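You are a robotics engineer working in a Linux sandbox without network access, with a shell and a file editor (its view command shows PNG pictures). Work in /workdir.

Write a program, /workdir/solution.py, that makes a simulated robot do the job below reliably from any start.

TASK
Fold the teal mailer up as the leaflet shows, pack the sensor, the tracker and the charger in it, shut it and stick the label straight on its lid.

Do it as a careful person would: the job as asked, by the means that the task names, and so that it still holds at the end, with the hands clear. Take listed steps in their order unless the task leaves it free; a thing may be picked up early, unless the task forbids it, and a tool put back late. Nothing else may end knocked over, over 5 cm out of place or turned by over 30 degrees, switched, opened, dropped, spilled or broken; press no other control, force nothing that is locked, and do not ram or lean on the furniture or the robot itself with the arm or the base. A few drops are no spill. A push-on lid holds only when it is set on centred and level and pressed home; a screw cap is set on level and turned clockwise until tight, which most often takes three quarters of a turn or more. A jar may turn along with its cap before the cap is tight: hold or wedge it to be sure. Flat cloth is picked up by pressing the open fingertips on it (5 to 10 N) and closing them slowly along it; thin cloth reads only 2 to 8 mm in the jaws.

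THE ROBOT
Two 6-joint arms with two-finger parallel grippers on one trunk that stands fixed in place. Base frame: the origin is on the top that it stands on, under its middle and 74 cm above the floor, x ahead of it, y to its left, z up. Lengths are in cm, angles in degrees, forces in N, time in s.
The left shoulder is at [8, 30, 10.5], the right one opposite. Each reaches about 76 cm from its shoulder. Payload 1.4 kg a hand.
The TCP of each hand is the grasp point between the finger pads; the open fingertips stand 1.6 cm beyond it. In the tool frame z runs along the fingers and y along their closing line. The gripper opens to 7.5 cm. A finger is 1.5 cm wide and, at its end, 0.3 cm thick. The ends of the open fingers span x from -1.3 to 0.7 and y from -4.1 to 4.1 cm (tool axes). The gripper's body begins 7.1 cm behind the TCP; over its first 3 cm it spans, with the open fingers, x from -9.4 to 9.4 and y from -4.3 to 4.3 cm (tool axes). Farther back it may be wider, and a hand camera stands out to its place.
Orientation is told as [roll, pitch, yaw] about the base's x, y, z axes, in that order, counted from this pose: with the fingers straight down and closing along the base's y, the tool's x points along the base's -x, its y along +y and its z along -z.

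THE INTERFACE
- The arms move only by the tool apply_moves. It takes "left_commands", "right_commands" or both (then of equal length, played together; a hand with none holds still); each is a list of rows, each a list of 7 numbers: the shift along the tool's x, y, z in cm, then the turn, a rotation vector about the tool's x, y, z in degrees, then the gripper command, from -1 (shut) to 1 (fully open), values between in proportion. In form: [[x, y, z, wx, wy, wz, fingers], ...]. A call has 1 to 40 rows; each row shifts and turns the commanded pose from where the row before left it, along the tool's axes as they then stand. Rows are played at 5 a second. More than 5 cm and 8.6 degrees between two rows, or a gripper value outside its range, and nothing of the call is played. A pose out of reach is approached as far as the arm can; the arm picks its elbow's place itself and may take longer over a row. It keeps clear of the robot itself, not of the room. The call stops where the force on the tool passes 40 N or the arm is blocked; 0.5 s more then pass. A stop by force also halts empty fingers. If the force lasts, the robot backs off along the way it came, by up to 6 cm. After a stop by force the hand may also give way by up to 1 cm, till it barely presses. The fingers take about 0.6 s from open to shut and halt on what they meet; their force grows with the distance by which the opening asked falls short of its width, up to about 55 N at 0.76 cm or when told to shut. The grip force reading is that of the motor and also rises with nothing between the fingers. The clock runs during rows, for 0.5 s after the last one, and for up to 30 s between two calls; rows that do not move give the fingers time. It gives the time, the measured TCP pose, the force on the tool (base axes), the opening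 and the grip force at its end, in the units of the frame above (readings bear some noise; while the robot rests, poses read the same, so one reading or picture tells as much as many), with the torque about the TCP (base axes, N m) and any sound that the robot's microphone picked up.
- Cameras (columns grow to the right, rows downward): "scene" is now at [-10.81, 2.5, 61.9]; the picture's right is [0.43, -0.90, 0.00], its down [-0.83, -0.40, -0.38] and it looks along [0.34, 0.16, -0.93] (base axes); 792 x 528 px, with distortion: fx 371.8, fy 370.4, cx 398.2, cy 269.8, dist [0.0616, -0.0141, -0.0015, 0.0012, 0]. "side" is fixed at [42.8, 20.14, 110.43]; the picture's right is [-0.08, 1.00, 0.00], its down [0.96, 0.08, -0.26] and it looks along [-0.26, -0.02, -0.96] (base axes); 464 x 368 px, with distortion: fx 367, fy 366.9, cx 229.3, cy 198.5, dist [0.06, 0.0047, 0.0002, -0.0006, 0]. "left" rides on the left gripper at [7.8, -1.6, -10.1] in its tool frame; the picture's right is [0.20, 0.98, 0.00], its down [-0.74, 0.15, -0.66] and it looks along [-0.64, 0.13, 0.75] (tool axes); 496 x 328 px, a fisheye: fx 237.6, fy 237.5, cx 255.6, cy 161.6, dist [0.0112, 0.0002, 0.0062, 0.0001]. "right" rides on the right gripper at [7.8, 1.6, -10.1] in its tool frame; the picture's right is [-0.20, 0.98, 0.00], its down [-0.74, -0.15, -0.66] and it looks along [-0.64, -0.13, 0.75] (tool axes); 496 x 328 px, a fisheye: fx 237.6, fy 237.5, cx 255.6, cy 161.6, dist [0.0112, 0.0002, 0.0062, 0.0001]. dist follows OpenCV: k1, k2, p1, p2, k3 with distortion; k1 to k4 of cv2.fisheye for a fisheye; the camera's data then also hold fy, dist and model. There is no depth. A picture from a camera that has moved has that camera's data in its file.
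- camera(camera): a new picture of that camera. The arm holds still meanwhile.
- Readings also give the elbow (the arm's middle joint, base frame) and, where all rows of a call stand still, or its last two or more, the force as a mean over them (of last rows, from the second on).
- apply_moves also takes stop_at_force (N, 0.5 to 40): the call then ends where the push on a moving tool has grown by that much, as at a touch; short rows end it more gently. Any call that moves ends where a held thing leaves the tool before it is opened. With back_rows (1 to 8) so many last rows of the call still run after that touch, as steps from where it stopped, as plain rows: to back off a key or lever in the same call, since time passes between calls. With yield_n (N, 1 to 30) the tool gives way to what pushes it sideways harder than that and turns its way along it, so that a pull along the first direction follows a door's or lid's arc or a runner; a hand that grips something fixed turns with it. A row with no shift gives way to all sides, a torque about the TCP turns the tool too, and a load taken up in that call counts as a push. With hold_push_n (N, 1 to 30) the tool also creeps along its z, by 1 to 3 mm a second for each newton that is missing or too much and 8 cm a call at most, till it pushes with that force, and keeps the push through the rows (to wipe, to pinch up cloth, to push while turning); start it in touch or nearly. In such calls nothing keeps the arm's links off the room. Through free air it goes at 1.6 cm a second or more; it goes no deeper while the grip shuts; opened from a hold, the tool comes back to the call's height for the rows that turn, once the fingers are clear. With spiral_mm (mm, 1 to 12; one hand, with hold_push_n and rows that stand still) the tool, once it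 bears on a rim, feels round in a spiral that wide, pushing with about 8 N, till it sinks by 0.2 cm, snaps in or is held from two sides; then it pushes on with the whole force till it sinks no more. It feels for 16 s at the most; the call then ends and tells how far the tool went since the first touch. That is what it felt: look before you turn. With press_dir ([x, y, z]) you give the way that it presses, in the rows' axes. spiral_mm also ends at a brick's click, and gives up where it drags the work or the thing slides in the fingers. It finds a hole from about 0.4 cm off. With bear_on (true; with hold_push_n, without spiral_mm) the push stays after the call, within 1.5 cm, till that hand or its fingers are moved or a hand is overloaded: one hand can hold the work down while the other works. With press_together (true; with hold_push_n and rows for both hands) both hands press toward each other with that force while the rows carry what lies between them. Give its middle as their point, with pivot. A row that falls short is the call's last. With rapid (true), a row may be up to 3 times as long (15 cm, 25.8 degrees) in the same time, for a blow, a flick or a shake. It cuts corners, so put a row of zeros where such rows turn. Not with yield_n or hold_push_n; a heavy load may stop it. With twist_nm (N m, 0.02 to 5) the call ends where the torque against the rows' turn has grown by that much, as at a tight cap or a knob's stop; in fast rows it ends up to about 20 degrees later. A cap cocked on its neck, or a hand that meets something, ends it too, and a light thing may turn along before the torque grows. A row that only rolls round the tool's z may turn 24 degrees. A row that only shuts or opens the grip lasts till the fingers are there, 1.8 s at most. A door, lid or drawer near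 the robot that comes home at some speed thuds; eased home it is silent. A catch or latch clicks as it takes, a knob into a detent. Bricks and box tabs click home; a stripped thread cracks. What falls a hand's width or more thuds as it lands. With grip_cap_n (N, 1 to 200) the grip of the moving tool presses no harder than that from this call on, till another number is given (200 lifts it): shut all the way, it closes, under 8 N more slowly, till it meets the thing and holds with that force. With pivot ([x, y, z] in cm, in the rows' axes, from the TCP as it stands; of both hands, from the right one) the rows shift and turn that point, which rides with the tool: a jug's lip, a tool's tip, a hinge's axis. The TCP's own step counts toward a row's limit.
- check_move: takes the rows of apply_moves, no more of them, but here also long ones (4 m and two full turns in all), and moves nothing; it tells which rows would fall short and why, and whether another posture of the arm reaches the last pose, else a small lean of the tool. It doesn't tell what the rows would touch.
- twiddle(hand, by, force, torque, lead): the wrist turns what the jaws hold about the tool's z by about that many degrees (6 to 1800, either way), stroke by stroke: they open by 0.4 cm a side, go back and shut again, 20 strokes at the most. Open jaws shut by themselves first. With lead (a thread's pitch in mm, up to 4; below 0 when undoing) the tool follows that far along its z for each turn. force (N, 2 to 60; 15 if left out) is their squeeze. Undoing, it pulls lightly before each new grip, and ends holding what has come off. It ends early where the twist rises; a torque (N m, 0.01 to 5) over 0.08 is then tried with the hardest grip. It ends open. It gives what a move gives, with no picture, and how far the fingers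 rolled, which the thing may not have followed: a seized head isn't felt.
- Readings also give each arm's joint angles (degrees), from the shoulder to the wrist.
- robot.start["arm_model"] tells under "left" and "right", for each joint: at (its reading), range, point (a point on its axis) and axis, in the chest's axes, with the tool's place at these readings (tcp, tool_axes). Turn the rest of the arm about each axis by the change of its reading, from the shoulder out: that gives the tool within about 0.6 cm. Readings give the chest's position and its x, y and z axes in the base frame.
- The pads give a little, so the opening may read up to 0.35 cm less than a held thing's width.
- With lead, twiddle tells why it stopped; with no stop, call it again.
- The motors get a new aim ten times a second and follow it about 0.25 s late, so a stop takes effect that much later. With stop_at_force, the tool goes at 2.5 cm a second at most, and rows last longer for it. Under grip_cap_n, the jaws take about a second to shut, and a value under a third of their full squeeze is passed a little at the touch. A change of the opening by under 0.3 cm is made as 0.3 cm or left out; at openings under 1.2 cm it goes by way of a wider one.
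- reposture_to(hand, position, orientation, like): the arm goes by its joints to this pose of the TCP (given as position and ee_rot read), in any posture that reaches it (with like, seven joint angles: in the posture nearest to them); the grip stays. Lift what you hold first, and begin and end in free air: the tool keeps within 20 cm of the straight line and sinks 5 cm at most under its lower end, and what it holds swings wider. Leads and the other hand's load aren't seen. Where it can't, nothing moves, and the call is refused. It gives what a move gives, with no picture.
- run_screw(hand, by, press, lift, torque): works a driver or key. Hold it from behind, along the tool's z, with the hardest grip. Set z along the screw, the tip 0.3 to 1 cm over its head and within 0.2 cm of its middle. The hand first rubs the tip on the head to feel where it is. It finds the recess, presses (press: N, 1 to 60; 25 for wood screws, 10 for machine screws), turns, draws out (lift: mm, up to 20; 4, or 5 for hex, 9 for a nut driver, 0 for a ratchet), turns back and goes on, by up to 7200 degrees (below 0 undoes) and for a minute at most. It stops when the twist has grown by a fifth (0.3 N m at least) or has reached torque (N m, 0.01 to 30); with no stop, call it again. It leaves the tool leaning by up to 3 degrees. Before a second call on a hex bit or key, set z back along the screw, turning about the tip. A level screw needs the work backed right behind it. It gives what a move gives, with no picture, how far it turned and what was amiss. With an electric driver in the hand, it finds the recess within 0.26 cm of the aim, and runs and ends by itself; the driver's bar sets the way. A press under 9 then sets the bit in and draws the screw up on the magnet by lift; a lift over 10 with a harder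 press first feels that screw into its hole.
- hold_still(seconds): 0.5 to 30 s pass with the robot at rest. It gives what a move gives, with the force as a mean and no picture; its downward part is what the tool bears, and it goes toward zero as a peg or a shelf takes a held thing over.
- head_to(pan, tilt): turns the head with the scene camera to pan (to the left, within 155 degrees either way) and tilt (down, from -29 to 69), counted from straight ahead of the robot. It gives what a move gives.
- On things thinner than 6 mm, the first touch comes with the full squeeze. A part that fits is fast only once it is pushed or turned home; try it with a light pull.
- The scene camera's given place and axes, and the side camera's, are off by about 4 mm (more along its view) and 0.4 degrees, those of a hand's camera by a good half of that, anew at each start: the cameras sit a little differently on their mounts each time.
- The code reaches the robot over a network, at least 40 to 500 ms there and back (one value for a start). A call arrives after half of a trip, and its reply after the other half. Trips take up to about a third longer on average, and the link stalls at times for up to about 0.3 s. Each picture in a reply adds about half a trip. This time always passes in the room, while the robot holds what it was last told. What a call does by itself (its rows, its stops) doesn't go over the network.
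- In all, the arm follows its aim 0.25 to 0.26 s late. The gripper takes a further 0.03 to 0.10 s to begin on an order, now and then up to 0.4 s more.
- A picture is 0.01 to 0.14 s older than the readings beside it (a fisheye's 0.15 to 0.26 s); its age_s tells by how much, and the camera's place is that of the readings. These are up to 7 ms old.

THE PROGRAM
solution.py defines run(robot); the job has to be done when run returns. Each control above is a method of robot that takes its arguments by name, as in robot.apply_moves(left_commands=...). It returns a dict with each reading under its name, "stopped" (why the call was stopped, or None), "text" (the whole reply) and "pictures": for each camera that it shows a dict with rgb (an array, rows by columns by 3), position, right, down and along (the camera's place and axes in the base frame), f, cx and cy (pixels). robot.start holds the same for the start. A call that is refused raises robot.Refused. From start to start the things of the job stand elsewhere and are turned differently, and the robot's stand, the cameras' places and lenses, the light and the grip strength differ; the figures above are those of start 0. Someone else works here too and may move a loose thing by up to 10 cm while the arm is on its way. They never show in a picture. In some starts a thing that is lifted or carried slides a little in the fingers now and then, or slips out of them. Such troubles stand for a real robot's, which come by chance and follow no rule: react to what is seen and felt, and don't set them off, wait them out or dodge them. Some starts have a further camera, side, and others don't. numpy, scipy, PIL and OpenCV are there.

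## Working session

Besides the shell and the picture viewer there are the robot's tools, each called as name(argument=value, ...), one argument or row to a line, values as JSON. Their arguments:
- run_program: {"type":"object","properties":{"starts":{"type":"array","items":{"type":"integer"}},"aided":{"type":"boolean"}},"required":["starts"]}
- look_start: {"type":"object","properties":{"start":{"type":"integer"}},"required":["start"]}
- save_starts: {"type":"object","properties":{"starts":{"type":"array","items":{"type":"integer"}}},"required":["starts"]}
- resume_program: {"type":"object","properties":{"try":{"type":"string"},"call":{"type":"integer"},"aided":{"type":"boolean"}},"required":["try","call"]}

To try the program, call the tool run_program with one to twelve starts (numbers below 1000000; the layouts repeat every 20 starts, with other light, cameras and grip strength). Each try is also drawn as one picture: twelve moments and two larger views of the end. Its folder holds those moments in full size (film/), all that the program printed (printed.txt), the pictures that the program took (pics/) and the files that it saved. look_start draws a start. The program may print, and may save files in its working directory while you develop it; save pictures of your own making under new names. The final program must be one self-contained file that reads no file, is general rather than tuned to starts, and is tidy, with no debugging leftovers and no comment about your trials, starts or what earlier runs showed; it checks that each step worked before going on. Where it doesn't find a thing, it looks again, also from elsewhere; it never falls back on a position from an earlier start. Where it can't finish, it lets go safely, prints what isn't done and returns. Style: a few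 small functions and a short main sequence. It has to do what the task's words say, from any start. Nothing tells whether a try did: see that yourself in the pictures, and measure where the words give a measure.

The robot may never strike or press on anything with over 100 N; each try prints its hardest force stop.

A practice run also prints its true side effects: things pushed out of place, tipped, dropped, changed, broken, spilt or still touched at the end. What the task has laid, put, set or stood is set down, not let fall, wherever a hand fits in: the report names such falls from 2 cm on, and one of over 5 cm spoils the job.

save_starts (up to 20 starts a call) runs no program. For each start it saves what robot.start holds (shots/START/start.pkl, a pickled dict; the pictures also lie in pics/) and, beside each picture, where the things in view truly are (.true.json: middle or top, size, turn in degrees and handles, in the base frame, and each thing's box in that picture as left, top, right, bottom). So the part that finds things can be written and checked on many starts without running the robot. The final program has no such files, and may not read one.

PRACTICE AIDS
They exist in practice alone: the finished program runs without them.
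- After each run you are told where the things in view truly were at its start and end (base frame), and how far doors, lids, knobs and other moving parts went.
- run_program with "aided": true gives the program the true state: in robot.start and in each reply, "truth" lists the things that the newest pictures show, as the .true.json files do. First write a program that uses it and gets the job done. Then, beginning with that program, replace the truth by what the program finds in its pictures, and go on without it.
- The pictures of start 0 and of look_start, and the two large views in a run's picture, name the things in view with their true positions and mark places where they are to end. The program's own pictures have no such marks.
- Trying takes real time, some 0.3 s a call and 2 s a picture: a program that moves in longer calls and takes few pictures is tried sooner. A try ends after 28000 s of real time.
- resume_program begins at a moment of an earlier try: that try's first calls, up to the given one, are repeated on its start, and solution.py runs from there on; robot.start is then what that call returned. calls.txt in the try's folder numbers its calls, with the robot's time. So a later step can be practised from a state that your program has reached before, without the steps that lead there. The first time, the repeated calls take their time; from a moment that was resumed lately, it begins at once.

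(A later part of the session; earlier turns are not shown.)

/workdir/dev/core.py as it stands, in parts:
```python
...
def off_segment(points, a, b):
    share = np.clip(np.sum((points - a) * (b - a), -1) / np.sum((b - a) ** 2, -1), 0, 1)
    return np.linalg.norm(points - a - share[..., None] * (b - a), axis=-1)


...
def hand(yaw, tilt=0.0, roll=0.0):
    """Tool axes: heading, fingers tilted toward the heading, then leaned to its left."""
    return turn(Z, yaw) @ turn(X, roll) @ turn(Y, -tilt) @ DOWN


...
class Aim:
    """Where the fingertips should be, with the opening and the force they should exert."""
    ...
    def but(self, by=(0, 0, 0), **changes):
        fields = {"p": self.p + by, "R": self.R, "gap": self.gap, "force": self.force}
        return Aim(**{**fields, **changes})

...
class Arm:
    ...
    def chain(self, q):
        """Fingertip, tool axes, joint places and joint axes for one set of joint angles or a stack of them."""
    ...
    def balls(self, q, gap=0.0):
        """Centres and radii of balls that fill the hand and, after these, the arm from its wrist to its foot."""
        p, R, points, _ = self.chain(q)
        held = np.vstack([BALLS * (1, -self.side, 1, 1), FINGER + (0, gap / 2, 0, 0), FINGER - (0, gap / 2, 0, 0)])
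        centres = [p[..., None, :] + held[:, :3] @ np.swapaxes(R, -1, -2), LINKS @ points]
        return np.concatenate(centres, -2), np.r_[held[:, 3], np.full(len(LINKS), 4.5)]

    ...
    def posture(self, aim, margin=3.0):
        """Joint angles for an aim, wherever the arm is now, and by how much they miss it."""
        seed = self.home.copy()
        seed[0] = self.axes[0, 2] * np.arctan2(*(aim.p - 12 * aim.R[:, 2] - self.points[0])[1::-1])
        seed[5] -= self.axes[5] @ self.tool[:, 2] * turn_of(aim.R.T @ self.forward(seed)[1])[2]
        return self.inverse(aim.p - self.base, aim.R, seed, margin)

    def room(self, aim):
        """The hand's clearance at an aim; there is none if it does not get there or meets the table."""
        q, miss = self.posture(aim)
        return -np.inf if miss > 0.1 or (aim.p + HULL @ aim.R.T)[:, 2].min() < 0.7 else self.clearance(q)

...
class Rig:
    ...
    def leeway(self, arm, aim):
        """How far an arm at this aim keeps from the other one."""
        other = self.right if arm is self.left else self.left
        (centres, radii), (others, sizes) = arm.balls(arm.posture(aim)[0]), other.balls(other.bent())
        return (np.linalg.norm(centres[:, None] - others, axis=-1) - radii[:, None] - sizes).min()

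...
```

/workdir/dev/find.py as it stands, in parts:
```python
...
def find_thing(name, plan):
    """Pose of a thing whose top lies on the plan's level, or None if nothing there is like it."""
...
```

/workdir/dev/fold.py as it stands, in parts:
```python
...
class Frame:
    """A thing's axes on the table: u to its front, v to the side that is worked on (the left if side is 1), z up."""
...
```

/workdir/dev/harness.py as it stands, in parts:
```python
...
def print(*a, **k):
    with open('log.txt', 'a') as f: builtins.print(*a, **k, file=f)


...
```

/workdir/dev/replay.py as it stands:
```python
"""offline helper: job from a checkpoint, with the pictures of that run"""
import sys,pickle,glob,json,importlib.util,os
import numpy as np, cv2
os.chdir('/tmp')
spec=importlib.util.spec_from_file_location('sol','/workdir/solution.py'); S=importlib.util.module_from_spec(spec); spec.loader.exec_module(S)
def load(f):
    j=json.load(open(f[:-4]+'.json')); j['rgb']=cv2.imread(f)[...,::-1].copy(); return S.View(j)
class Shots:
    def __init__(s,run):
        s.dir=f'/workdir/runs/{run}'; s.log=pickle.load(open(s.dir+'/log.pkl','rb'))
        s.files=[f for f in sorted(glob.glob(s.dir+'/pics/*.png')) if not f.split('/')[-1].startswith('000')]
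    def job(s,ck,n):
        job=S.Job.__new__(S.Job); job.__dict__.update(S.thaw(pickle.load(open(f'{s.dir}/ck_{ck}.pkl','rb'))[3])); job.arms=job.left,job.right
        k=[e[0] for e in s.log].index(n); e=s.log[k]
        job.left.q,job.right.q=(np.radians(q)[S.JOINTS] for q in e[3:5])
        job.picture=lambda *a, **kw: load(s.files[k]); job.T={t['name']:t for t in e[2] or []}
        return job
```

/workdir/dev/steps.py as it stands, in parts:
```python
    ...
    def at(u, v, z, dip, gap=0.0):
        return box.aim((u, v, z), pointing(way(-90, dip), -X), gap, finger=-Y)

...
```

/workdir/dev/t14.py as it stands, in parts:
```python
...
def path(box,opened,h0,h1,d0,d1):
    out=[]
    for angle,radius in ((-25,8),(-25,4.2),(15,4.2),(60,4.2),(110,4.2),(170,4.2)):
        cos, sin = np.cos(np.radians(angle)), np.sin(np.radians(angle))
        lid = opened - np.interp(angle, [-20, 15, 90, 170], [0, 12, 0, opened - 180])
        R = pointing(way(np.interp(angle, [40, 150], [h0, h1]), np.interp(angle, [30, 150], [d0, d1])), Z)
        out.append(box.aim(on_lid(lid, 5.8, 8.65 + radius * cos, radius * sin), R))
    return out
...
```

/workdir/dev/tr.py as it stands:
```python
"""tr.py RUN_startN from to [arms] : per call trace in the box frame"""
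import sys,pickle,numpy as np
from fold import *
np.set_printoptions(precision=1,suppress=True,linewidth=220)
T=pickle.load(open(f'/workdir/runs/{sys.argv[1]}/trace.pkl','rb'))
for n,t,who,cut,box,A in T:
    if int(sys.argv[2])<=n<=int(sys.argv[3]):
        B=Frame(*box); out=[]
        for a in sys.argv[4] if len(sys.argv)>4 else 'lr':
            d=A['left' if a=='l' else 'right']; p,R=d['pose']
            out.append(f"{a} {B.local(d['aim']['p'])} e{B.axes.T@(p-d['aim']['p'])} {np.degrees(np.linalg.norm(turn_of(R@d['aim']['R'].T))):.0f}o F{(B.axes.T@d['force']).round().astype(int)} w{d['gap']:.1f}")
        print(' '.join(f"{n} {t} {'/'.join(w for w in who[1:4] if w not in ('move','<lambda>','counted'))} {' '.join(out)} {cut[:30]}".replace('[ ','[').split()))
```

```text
truly, at the start (base frame, cm): teal mailer middle [22.9, 23.3, 0.2], turned 99.0 degrees; sensor middle [13.6, -3.0, 0.9], turned 76.0 degrees; teal mailer inside top [22.5, 23.2, 0.3], turned 99.0 degrees; tracker middle [19.8, -13.6, 0.9], turned 101.0 degrees; charger middle [5.4, -13.5, 0.9], turned 108.0 degrees; label middle [9.3, 58.4, 7.5], turned 89.0 degrees; teal mailer front wall middle [31.6, 24.7, 0.2], turned to 0.0 degrees (shut 90.0, open 0.0); teal mailer right front ear middle [29.6, 36.5, 0.2], turned to -0.0 degrees (shut 90.0, open 0.0); teal mailer left front ear middle [33.4, 12.9, 0.2], turned to -0.0 degrees (shut 90.0, open 0.0); teal mailer right outer wall middle [20.8, 36.1, 0.2], turned to -0.0 degrees (shut 90.0, open 0.0); teal mailer right wall top middle [20.3, 39.6, 0.2], turned to 0.0 degrees (shut 90.0, open 0.0); teal mailer left outer wall middle [25.0, 10.5, 0.2], turned to -0.0 degrees (shut 90.0, open 0.0); teal mailer right inner wall middle [19.7,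 43.0, 0.2], turned to 0.0 degrees (shut 90.0, open 0.0); teal mailer left wall top middle [25.6, 7.0, 0.2], turned to 0.0 degrees (shut 90.0, open 0.0); teal mailer back wall middle [14.2, 21.9, 0.2], turned to -0.0 degrees (shut 90.0, open 0.0); teal mailer right back ear middle [12.5, 33.8, 0.2], turned to 0.0 degrees (shut 90.0, open 0.0)
truly, at the end (base frame, cm): teal mailer middle [26.3, -5.8, 0.2], turned 36.0 degrees; sensor middle [30.4, -1.8, 1.2], turned 125.0 degrees; teal mailer inside top [26.1, -5.5, 0.3], turned 36.0 degrees; charger middle [21.3, -8.0, 1.2], turned 125.0 degrees; label middle [28.1, -5.0, 6.4], turned -145.0 degrees; teal mailer left front ear middle [20.5, -14.0, 3.2], turned to 89.5 degrees (shut 90.0, open 0.0); teal mailer front wall middle [29.7, -10.4, 3.3], turned to 89.4 degrees (shut 90.0, open 0.0); teal mailer tuck flap middle [29.5, -10.2, 3.2], turned to 88.1 degrees (shut 90.0, open 0.0); teal mailer left wall top middle [18.6, -11.4, 6.5], turned to 87.9 degrees (shut 90.0, open 0.0); teal mailer left lid wing middle [19.2, -10.9, 3.9], turned to 89.2 degrees (shut 90.0, open 0.0); teal mailer left outer wall middle [18.4, -11.6, 3.3], turned to 89.6 degrees (shut 90.0, open 0.0); teal mailer left inner wall middle [18.9, -11.2, 3.4], turned to 91.4 degrees (shut 90.0, open 0.0); teal mailer lid middle [26.3, -5.8, 6.2], turned to 91.5 degrees (shut 90.0, open 0.0); teal mailer left back ear middle [16.8, -8.9, 3.1], turned to 89.5 degrees (shut 90.0, open 0.0); teal mailer right back ear middle [32.2, 2.2, 3.1], turned to 89.5 degrees (shut 90.0, open 0.0); teal mailer right front ear middle [35.9, -2.8, 3.2], turned to 89.5 degrees (shut 90.0, open 0.0)
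truly, parts that move: teal mailer front wall turns from 90 (shut) to 0 (open) degrees: 0 at the start, -0.1 to 160 on the way, 89.4 at the end; teal mailer right front ear turns from 90 (shut) to 0 (open) degrees: -0 at the start, -74.8 to 156.9 on the way, 89.5 at the end; teal mailer left front ear turns from 90 (shut) to 0 (open) degrees: -0 at the start, -74.8 to 156.5 on the way, 89.5 at the end; teal mailer right outer wall turns from 90 (shut) to 0 (open) degrees: -0 at the start, -0.4 to 90.5 on the way, 89.6 at the end; teal mailer right wall top turns from 90 (shut) to 0 (open) degrees: 0 at the start, 0 to 99 on the way, 87.8 at the end; teal mailer left outer wall turns from 90 (shut) to 0 (open) degrees: -0 at the start, -0.1 to 90.5 on the way, 89.6 at the end; teal mailer right inner wall turns from 90 (shut) to 0 (open) degrees: 0 at the start, 0 to 96.4 on the way, 91.5 at the end; teal mailer left wall top turns from 90 (shut) to 0 (open) degrees: 0 at the start, 0 to 99.1 on the way, 87.9 at the end

start 134: the program ran to its end; ended at 1446 s after 549 calls; force stops 0; side effects: none; picture: runs/066_start134/film.png
truly, at the start (base frame, cm): teal mailer middle [23.5, 13.0, 0.2], turned 101.0 degrees; sensor middle [26.9, -18.1, 0.9], turned 127.0 degrees; teal mailer inside top [23.1, 12.9, 0.3], turned 101.0 degrees; tracker middle [17.2, -13.2, 0.9], turned 103.0 degrees; charger middle [7.6, -14.6, 0.9], turned 119.0 degrees; label middle [3.7, 45.2, 7.5], turned 58.0 degrees; teal mailer right front ear middle [29.7, 26.4, 0.2], turned to -0.0 degrees (shut 90.0, open 0.0); teal mailer front wall middle [32.1, 14.7, 0.2], turned to 0.0 degrees (shut 90.0, open 0.0); teal mailer right outer wall middle [21.0, 25.8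, 0.2], turned to -0.0 degrees (shut 90.0, open 0.0); teal mailer right wall top middle [20.3, 29.2, 0.2], turned to 0.0 degrees (shut 90.0, open 0.0); teal mailer right inner wall middle [19.7, 32.6, 0.2], turned to 0.0 degrees (shut 90.0, open 0.0); teal mailer left inner wall middle [27.2, -6.5, 0.2], turned to 0.0 degrees (shut 90.0, open 0.0); teal mailer left front ear middle [34.2, 2.9, 0.2], turned to -0.0 degrees (shut 90.0, open 0.0); teal mailer right back ear middle [12.7, 23.1, 0.2], turned to 0.0 degrees (shut 90.0, open 0.0); teal mailer left wall top middle [26.6, -3.2, 0.2], turned to 0.0 degrees (shut 90.0, open 0.0); teal mailer back wall middle [14.8, 11.3, 0.2], turned to -0.0 degrees (shut 90.0, open 0.0)
truly, at the end (base frame, cm): teal mailer middle [26.1, -5.6, 0.2], turned 21.0 degrees; sensor middle [31.4, -2.7, 1.2], turned 112.0 degrees; teal mailer inside top [25.9, -5.2, 0.3], turned 21.0 degrees; charger middle [20.5, -6.4, 1.2], turned 110.0 degrees; label middle [27.5, -4.6, 6.4], turned -158.0 degrees; teal mailer front wall middle [28.1, -10.9, 3.3], turned to 89.5 degrees (shut 90.0, open 0.0); teal mailer tuck flap middle [28.0, -10.6, 3.2], turned to 88.1 degrees (shut 90.0, open 0.0); teal mailer left front ear middle [18.3, -11.9, 3.2], turned to 89.5 degrees (shut 90.0, open 0.0); teal mailer left wall top middle [17.2, -9.0, 6.5], turned to 85.1 degrees (shut 90.0, open 0.0); teal mailer lid middle [26.0, -5.5, 6.2], turned to 91.5 degrees (shut 90.0, open 0.0); teal mailer left lid wing middle [17.9, -8.6, 3.9], turned to 89.2 degrees (shut 90.0, open 0.0); teal mailer left inner wall middle [17.5, -8.9, 3.4], turned to 94.2 degrees (shut 90.0, open 0.0); teal mailer right front ear middle [36.1, -5.1, 3.2], turned to 89.5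 degrees (shut 90.0, open 0.0); teal mailer left outer wall middle [16.9, -9.1, 3.3], turned to 89.6 degrees (shut 90.0, open 0.0); teal mailer right wall top middle [34.9, -2.1, 6.5], turned to 88.6 degrees (shut 90.0, open 0.0); teal mailer right lid wing middle [34.1, -2.3, 3.9], turned to 90.9 degrees (shut 90.0, open 0.0)
truly, parts that move: teal mailer right front ear turns from 90 (shut) to 0 (open) degrees: -0 at the start, -56.5 to 156.8 on the way, 89.5 at the end; teal mailer front wall turns from 90 (shut) to 0 (open) degrees: 0 at the start, 0 to 154.4 on the way, 89.5 at the end; teal mailer right outer wall turns from 90 (shut) to 0 (open) degrees: -0 at the start, -0.4 to 90.5 on the way, 89.6 at the end; teal mailer right wall top turns from 90 (shut) to 0 (open) degrees: 0 at the start, 0 to 99 on the way, 88.6 at the end; teal mailer right inner wall turns from 90 (shut) to 0 (open) degrees: 0 at the start, 0 to 96.4 on the way, 90.7 at the end; teal mailer left inner wall turns from 90 (shut) to 0 (open) degrees: 0 at the start, -0.1 to 107.2 on the way, 94.2 at the end; teal mailer left front ear turns from 90 (shut) to 0 (open) degrees: -0 at the start, -56.5 to 155.8 on the way, 89.5 at the end; teal mailer right back ear turns from 90 (shut) to 0 (open) degrees: 0 at the start, -75.2 to 156.8 on the way, 89.5 at the end

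start 135: the program ran to its end; ended at 1132 s after 542 calls; force stops 0; side effects: none; picture: runs/066_start135/film.png
truly, at the start (base frame, cm): teal mailer middle [19.3, 23.1, 0.2], turned 102.0 degrees; sensor middle [24.6, -13.9, 0.9], turned 71.0 degrees; teal mailer inside top [18.9, 23.0, 0.3], turned 102.0 degrees; tracker middle [15.6, -9.8, 0.9], turned 90.0 degrees; charger middle [7.4, -7.8, 0.9], turned 101.0 degrees; label middle [7.7, 57.5, 7.5], turned 51.0 degrees; teal mailer front wall middle [27.9, 24.8, 0.2], turned to 0.0 degrees (shut 90.0, open 0.0); teal mailer right front ear middle [25.4, 36.6, 0.2], turned to -0.0 degrees (shut 90.0, open 0.0); teal mailer left front ear middle [30.2, 13.1, 0.2], turned to -0.0 degrees (shut 90.0, open 0.0); teal mailer right outer wall middle [16.7, 35.8, 0.2], turned to -0.0 degrees (shut 90.0, open 0.0); teal mailer right wall top middle [16.0, 39.2, 0.2], turned to 0.0 degrees (shut 90.0, open 0.0); teal mailer left outer wall middle [22.0, 10.3, 0.2], turned to -0.0 degrees (shut 90.0, open 0.0); teal mailer right inner wall middle [15.3, 42.5, 0.2], turned to 0.0 degrees (shut 90.0, open 0.0); teal mailer left wall top middle [22.7, 6.9, 0.2], turned to 0.0 degrees (shut 90.0, open 0.0); teal mailer back wall middle [10.7, 21.3, 0.2], turned to -0.0 degrees (shut 90.0, open 0.0); teal mailer left inner wall middle [23.4, 3.6, 0.2], turned to 0.0 degrees (shut 90.0, open 0.0)
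truly, at the end (base frame, cm): teal mailer middle [26.2, -5.8, 0.2], turned 35.0 degrees; sensor middle [30.4, -2.7, 1.2], turned 125.0 degrees; teal mailer inside top [26.0, -5.5, 0.3], turned 35.0 degrees; charger middle [21.1, -8.0, 1.2], turned 124.0 degrees; label middle [27.7, -4.6, 6.4], turned -147.0 degrees; teal mailer left front ear middle [20.2, -13.8, 3.2], turned to 89.5 degrees (shut 90.0, open 0.0); teal mailer front wall middle [29.4, -10.5, 3.3], turned to 89.4 degrees (shut 90.0, open 0.0); teal mailer tuck flap middle [29.3, -10.3, 3.2], turned to 88.1 degrees (shut 90.0, open 0.0); teal mailer left wall top middle [18.4, -11.2, 6.5], turned to 87.6 degrees (shut 90.0, open 0.0); teal mailer left lid wing middle [19.0, -10.7, 3.9], turned to 89.1 degrees (shut 90.0, open 0.0); teal mailer left outer wall middle [18.1, -11.4, 3.3], turned to 89.6 degrees (shut 90.0, open 0.0); teal mailer left inner wall middle [18.7, -11.0, 3.4], turned to 91.8 degrees (shut 90.0, open 0.0); teal mailer lid middle [26.2, -5.8, 6.2], turned to 91.5 degrees (shut 90.0, open 0.0); teal mailer left back ear middle [16.6, -8.7, 3.1], turned to 89.5 degrees (shut 90.0, open 0.0); teal mailer right front ear middle [35.8, -3.1, 3.2], turned to 89.5 degrees (shut 90.0, open 0.0); teal mailer right back ear middle [32.3, 2.1, 3.1], turned to 89.5 degrees (shut 90.0, open 0.0)
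truly, parts that move: teal mailer front wall turns from 90 (shut) to 0 (open) degrees: 0 at the start, 0 to 156.1 on the way, 89.4 at the end; teal mailer right front ear turns from 90 (shut) to 0 (open) degrees: -0 at the start, -61.9 to 156.9 on the way, 89.5 at the end; teal mailer left front ear turns from 90 (shut) to 0 (open) degrees: -0 at the start, -61.9 to 156.7 on the way, 89.5 at the end; teal mailer right outer wall turns from 90 (shut) to 0 (open) degrees: -0 at the start, -0.5 to 90.5 on the way, 89.6 at the end; teal mailer right wall top turns from 90 (shut) to 0 (open) degrees: 0 at the start, 0 to 95 on the way, 84.2 at the end; teal mailer left outer wall turns from 90 (shut) to 0 (open) degrees: -0 at the start, -0.1 to 90.5 on the way, 89.6 at the end; teal mailer right inner wall turns from 90 (shut) to 0 (open) degrees: 0 at the start, 0 to 109.7 on the way, 95.1 at the end; teal mailer left wall top turns from 90 (shut) to 0 (open) degrees: 0 at the start, 0 to 99 on the way, 87.6 at the end
```

```bash
cd /workdir; grep -E 'AGAIN|STUCK|CRASH|Starting|REFUSED|SLOW' runs/066_start*/log.txt | grep -v 'lies in the way' | cut -c9-200; echo; sed -n '3,12p' runs/066_start128/log.txt | cut -c1-150; sed -n '/== 5.3/,$p' runs/066_start128/log.txt | cut -c1-170
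```

```text
_start126/log.txt:  AGAIN 2 the blank would not slide to the table's edge
_start126/log.txt:  AGAIN 2 the mailer could not be put in place
_start128/log.txt:Starting this step again: the mailer has been moved.
_start128/log.txt:  AGAIN 2 a side wall has not locked
_start128/log.txt:Starting this step again: the sensor is not in the fingers.
_start128/log.txt:  AGAIN 2 the sensor is not in the mailer
_start128/log.txt:Starting this step again: the sensor is out of reach.
_start128/log.txt:  AGAIN 3 the sensor is not in the mailer
_start128/log.txt:Starting this step again: the sensor is out of reach.
_start128/log.txt:  AGAIN 4 the sensor is not in the mailer
_start128/log.txt:Starting this step again: the sensor is out of reach.
_start128/log.txt:  AGAIN 5 the sensor is not in the mailer
_start128/log.txt:Starting this step again: the sensor is out of reach.
_start128/log.txt:STUCK Stuck('the sensor is not in the mailer') 418
_start129/log.txt:  AGAIN 2 the mailer could not be put in place
_start130/log.txt:Starting this step again: the mailer has been moved.
_start130/log.txt:  AGAIN 2 a side wall has not locked
_start131/log.txt:  AGAIN 2 the front wall does not stand
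_start132/log.txt:  AGAIN 2 the mailer could not be put in place
_start132/log.txt:Starting this step again: the sensor had to be turned first.
_start132/log.txt:  AGAIN 2 the sensor is not in the mailer
_start134/log.txt:Starting this step again: the tracker is not in the fingers.
_start134/log.txt:  AGAIN 2 the tracker is not in the mailer
_start134/log.txt:Starting this step again: the tracker had to be turned first.
_start134/log.txt:  AGAIN 3 the tracker is not in the mailer
_start134/log.txt:  SLOW 529 dab 135
_start135/log.txt:  AGAIN 2 the blank would not slide to the table's edge

== 1.0 survey call 18 t 22.8 cpu 5
  F 19 sensor scene [ 23.3  -8.  100.4] err [-0.  -0.  -0.6] z 0.9 tilt 0 
  F 22 sensor right [ 23.3  -8.1 100.7] err [ 0.  -0.1 -0.3] z 0.9 tilt 0 
    24 33.8 sensor r aim [23.3 -8.1  0.5] err [-0.1 -0.  -0.1] [0. 0. 0.] F [ 0. -0.  4.] w 4.41
    29 45.5 down r aim [ 21.3 -32.    0.5] err [-0.5 -0.  -0.2] [ 0.  1. -0.] F [ 0. -1.  4.] w 4.41
  l 32 52.8 [1.0] [25.  21.1  4.9] err [ 0.1 -0.  -0.1]
  F 33 sensor scene [ 21.  -32.4  95.9] err [-0.  -0.1 -0.1] z 0.9 tilt 0 
== 1.1 the sensor lies in the way call 34 t 56.2 cpu 10
  F 35 tracker scene [ 14.3 -15.3  47.6] err [ 0.1 -0.  -0.4] z 0.9 tilt 0 
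  F 38 tracker right [ 14.1 -15.5  48.3] err [-0.1 -0.2  0.3] z 0.9 tilt 0 
== 5.3 the tuck flap does not stay be call 361 t 783.0 cpu 50
  F 364 label scene [ 3.4 50.5 -5.3] err [ 0.2  0.1 -0.3] z 7.5 tilt 0 
grip right 0 [ 0.    0.17 -0.98] 1 1
  l 367 794.3 [0.8] [ 26.9   1.7 -43.3] err [0.  0.  0.7]
    pinch 0.21
    373 802.8  r aim [ 29.2 -10.6   3. ] err [-0.1 -0.   0. ] [0. 0. 0.] F [1. 0. 3.] w 0.21
  L 376 808.2 [1.3] [ 26.   -5.9 -55.2] err [-0.1  0.   0.8] lid -38/-38? tuck 73/73
  F 377 sensor scene [ 21.  -32.4  96.1] err [-0.  -0.1  0.1] z 0.9 tilt 0 
  F 380 sensor right [ 20.9 -32.4  97. ] err [-0.1 -0.1  1. ] z 0.9 tilt 0 
    382 820.8 sensor r aim [ 20.9 -32.4   0.5] err [-0.2  0.   0. ] [ 1.  0. -0.] F [ 1. -1.  2.] w 0.0
Starting this step again: the sensor is not in the fingers.
     ? IK right 1.1 [ -20.  -25.  124.   86.   73. -117.]
  L 386 830.5 [1.1] [ 26.   -5.9 -55.4] err [-0.1  0.   0.6] lid -38/-38? tuck 72/73
  AGAIN 2 the sensor is not in the mailer
  F 387 sensor scene None true [16.8, -31.9, 0.9] -89.0 z 0.9 tilt 0 
  F 389 sensor right [-6.6  6.2 18.5] err [-23.4  38.1 -72.5] z 0.9 tilt 0 
  F 390 sensor scene None true [16.8, -31.9, 0.9] -89.0 z 0.9 tilt 0 
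  F 392 sensor right [-6.4  6.3 17.7] err [-23.2  38.2 -73.3] z 0.9 tilt 0 
Starting this step again: the sensor is out of reach.
  L 394 856.0 [1.1] [ 26.   -5.9 -55.5] err [-0.1  0.   0.5] lid -38/-39? tuck 72/73
  AGAIN 3 the sensor is not in the mailer
  F 395 sensor scene None true [16.8, -31.9, 0.9] -89.0 z 0.9 tilt 0 
  F 397 sensor right [-6.6  6.5 18.8] err [-23.4  38.4 -72.2] z 0.9 tilt 0 
  F 398 sensor scene None true [16.8, -31.9, 0.9] -89.0 z 0.9 tilt 0 
  F 400 sensor right [-6.4  6.5 17.5] err [-23.2  38.4 -73.5] z 0.9 tilt 0 
Starting this step again: the sensor is out of reach.
  L 402 881.9 [1.1] [ 26.   -5.9 -55.4] err [-0.1  0.   0.6] lid -38/-39? tuck 72/73
  AGAIN 4 the sensor is not in the mailer
  F 403 sensor scene None true [16.8, -31.9, 0.9] -89.0 z 0.9 tilt 0 
  F 405 sensor right [-6.6  6.4 19.7] err [-23.4  38.3 -71.3] z 0.9 tilt 0 
  F 406 sensor scene None true [16.8, -31.9, 0.9] -89.0 z 0.9 tilt 0 
  F 408 sensor right [-6.3  6.4 14.6] err [-23.1  38.3 -76.4] z 0.9 tilt 0 
Starting this step again: the sensor is out of reach.
  L 410 908.2 [1.1] [ 26.   -5.9 -55.4] err [-0.1  0.   0.6] lid -38/-39? tuck 72/73
  AGAIN 5 the sensor is not in the mailer
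  F 411 sensor scene None true [16.8, -31.9, 0.9] -89.0 z 0.9 tilt 0 
  F 413 sensor right [-6.5  6.3 17.6] err [-23.3  38.2 -73.4] z 0.9 tilt 0 
  F 414 sensor scene None true [16.8, -31.9, 0.9] -89.0 z 0.9 tilt 0 
  F 416 sensor right [-6.3  6.3 15.5] err [-23.1  38.2 -75.5] z 0.9 tilt 0 
Starting this step again: the sensor is out of reach.
  L 418 934.6 [1.0] [ 26.   -5.9 -55.2] err [-0.1  0.   0.8] lid -38/-39? tuck 73/73
STUCK Stuck('the sensor is not in the mailer') 418
```

```bash
cd /workdir/dev; cat > /tmp/l128.py <<'E'
import sys; sys.path.insert(0,'/workdir/dev')
from replay import *
sh=Shots('066_start128'); ims=[]
for e in sh.log:
    if 376<=e[0]<=390: print(e[0],e[1],[(t['centre'],t['yaw']) for t in e[2] or [] if t['name']=='sensor'])
for n,arm in ((387,None),(389,'r')):
    job=sh.job('5_3',n); a=job.right if arm else None; job.right.gap=7.5
    plan=job.plan((17,-8),38,1.8,a)
    f=S.find_thing('sensor',plan); print(n,f and (f.x,f.y,f.yaw),plan.tried,plan.table)
    im=(plan.rgb[...,::-1]*(0.6+0.4*plan.heed[...,None])).clip(0,255).astype(np.uint8)[::-1,::-1]
    ims.append(cv2.resize(im,(620,620)))
cv2.imwrite('/tmp/v.png',np.hstack(ims))
E
python3 /tmp/l128.py; python3 tr.py 066_start128 379 386 r | cut -c1-200
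```

```text
376 scene [([21.0, -32.3, 0.9], -84.0)]
377 scene [([21.0, -32.3, 0.9], -84.0)]
380 right [([21.0, -32.3, 0.9], -84.0)]
386 scene [([16.8, -31.9, 0.9], -89.0)]
387 scene [([16.8, -31.9, 0.9], -89.0)]
389 right [([16.8, -31.9, 0.9], -89.0)]
390 scene [([16.8, -31.9, 0.9], -89.0)]
387 None [[29.23, -32.09, 123.74, 0.72, 0.45, 17.04], [28.56, -36.47, 5.54, 0.78, 0.55, 6.07]] [177. 186. 182.]
389 (np.float64(-6.648358482439081), np.float64(6.156428750905253), np.float64(18.535907599669127)) [[25.65, -20.18, 121.54, 0.96, 0.31, 15.53], [3.45, 6.57, 21.39, 0.63, 0.33, 7.79], [-4.05, 6.54, 158.8, 0.58, 0.29, 5.6], [-6.65, 6.16, 18.54, 0.59, 0.29, 1.35]] [185. 189. 183.]
379 816.2 travel/come_over r [18.9 -19.3 7.5] e[-0. -0.3 0.2] 0o F[2 2 2] w7.5
381 818.1 come_over/take r [18.9 -19.4 3. ] e[-0.1 -0.2 0. ] 1o F[0 1 2] w6.9
382 820.8 take/put_in r [18.9 -19.4 0.5] e[-0.1 -0.1 0. ] 1o F[1 1 2] w0.0
383 822.3 lift/take r [18.9 -19.4 5.5] e[0.1 0. 0.3] 1o F[-1 1 -2] w0.0
384 824.7 let_go/insist r [19.9 -19.9 10.6] e[0.1 -0.1 0.2] 5o F[-2 1 -3] w2.0
385 830.5 travel/aside r [27.1 -10.3 13. ] e[0.2 -0.2 0.1] 0o F[-2 -3 -2] w2.0
```

View /tmp/v.png

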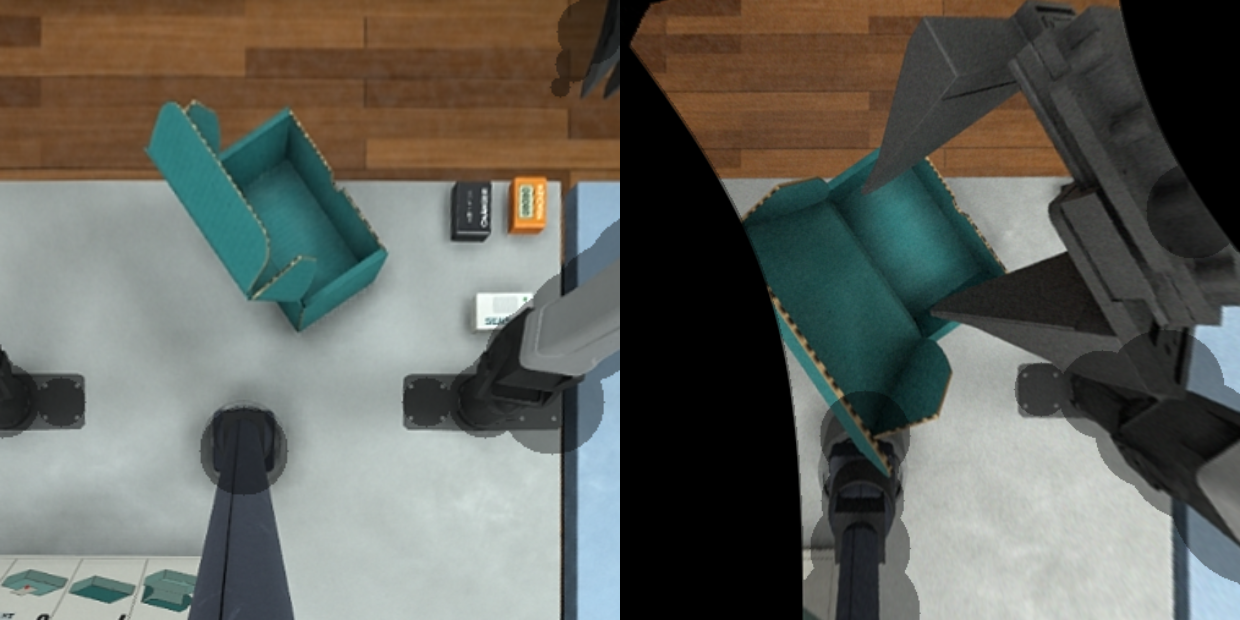

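```bash
cd /workdir/dev; cat > /tmp/k1.py <<'E'
import sys; sys.path.insert(0,'/workdir/dev')
from replay import *
sh=Shots('066_start128'); job=sh.job('5_3',387)
eye=np.array([-10.8,2.5,62.])
def visible(c,r,p):
    return (S.off_segment(c,eye,np.array(p))-r).min()
for p,h,t in (((33,-34,13),0,10),((30,-34,30),0,30),((28,-34,28),0,10),((35,-34,35),0,60),((30,-30,40),0,70),((25,-30,25),0,10),((32,-20,30),20,40),((30,-40,30),-20,40)):
    aim=S.Aim(p,S.hand(h,t)); q,miss=job.right.posture(aim); c,r=job.right.balls(q,7.5)
    print(p,t,'miss %.1f room %.1f'%(miss,job.right.room(aim)),np.degrees(q).round(),'elbow',job.right.chain(q)[2][2].round(), [round(visible(c,r,(x,y,1.8)),1) for x,y in ((17,-35),(15,-35),(20,-38),(25,-38),(30,-38))])
job.right.q=job.right.posture(S.Aim((33,-34,13),S.hand(0,10)))[0]-job.right.zero
def best(arm,tilts,x,y):
    thing=S.Frame(x,y,90); shift=np.array((23,-21,0))-thing.at((0,0,0)); shift=shift*min(1,15/np.linalg.norm(shift))
    out=[]
    for tilt in tilts:
        v=[]
        for h in range(0,360,15):
            aim=thing.aim((0,0,1.8),S.hand(h,tilt)); r=arm.room(aim)
            if r>-3: r=min(9,r,job.leeway(arm,aim),*(arm.room(aim.but(by=by)) for by in (7*S.Z,shift/2,shift)))
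            v.append((r,(h+90)%360))
        out.append('%d:%.1f@%d'%(tilt,*max(v)))
    return out
for x,y in ((16.8,-31.9),(14.5,-32),(14.5,-26),(15,-36),(11.3,-23.5),(7,-20),(2,-22)):
    print((x,y),'R',*best(job.right,(-35,-25,-15,0,15,25),x,y),'L',*best(job.left,(25,35,45,55),x,y))
E
python3 /tmp/k1.py
```

```text
(33, -34, 13) 10 miss 0.0 room 8.4 [-9.  0. 98. 72. 88. -9.] elbow [  8. -30.  37.] [np.float64(-0.0), np.float64(-1.2), np.float64(0.4), np.float64(3.2), np.float64(5.6)]
(30, -34, 30) 30 miss 1.6 room -inf [-13. -16.  75.  85.  84. -11.] elbow [  1. -29.  36.] [np.float64(0.4), np.float64(-1.1), np.float64(1.8), np.float64(5.0), np.float64(7.8)]
(28, -34, 28) 10 miss 5.8 room -inf [-10. -19.  82.  85.  89. -10.] elbow [ -0. -29.  35.] [np.float64(0.4), np.float64(-1.2), np.float64(2.0), np.float64(5.4), np.float64(8.3)]
(35, -34, 35) 60 miss 0.0 room 14.3 [-16. -24.  85.  60.  76.  -8.] elbow [ -2. -28.  35.] [np.float64(0.5), np.float64(-1.1), np.float64(2.3), np.float64(5.7), np.float64(8.8)]
(30, -30, 40) 70 miss 0.0 room 14.4 [ -2. -34.  83.  62.  88.  -1.] elbow [ -7. -30.  32.] [np.float64(0.3), np.float64(-1.3), np.float64(2.2), np.float64(5.7), np.float64(9.1)]
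(25, -30, 25) 10 miss 4.8 room -inf [ -1. -26.  92.  85.  90.  -1.] elbow [ -3. -30.  34.] [np.float64(0.2), np.float64(-1.3), np.float64(2.2), np.float64(5.7), np.float64(7.4)]
(32, -20, 30) 40 miss 0.0 room 10.5 [ 21. -14.  77.  77.  90.   0.] elbow [  2. -32.  36.] [np.float64(0.2), np.float64(-1.3), np.float64(1.6), np.float64(4.8), np.float64(7.6)]
(30, -40, 30) 40 miss 0.0 room 9.8 [-25. -17.  79.  78.  87.  -4.] elbow [  1. -28.  36.] [np.float64(0.7), np.float64(-0.9), np.float64(2.0), np.float64(5.1), np.float64(7.7)]
(16.8, -31.9) R -35:-1.2@90 -25:1.5@285 -15:1.7@300 0:1.0@315 15:-1.0@315 25:-1.9@315 L 25:-inf@345 35:-inf@345 45:-1.9@270 55:-inf@345
(14.5, -32) R -35:-3.1@240 -25:-3.5@105 -15:0.1@300 0:-0.6@315 15:-2.4@315 25:-3.0@315 L 25:-inf@345 35:-inf@345 45:-4.0@270 55:-inf@345
(14.5, -26) R -35:-3.2@135 -25:-3.0@285 -15:0.9@345 0:-1.0@345 15:-2.2@0 25:-2.8@0 L 25:-inf@345 35:-1.2@240 45:1.4@225 55:-inf@345
(15, -36) R -35:-4.2@105 -25:0.8@30 -15:0.8@300 0:-0.2@300 15:-1.0@300 25:-2.0@300 L 25:-inf@345 35:-inf@345 45:-inf@345 55:-inf@345
(11.3, -23.5) R -35:-3.2@150 -25:-3.6@315 -15:-0.3@15 0:-1.5@15 15:-3.2@15 25:-3.3@30 L 25:-2.5@255 35:-0.7@255 45:1.3@255 55:-inf@345
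(7, -20) R -35:-3.3@210 -25:-3.0@330 -15:0.1@45 0:-1.7@135 15:-2.5@120 25:-3.1@120 L 25:0.3@285 35:2.1@285 45:3.5@255 55:-inf@345
(2, -22) R -35:-3.1@15 -25:-3.8@15 -15:-2.4@60 0:-3.0@105 15:-3.3@150 25:-3.6@150 L 25:0.2@315 35:2.1@315 45:3.2@330 55:-inf@345
```

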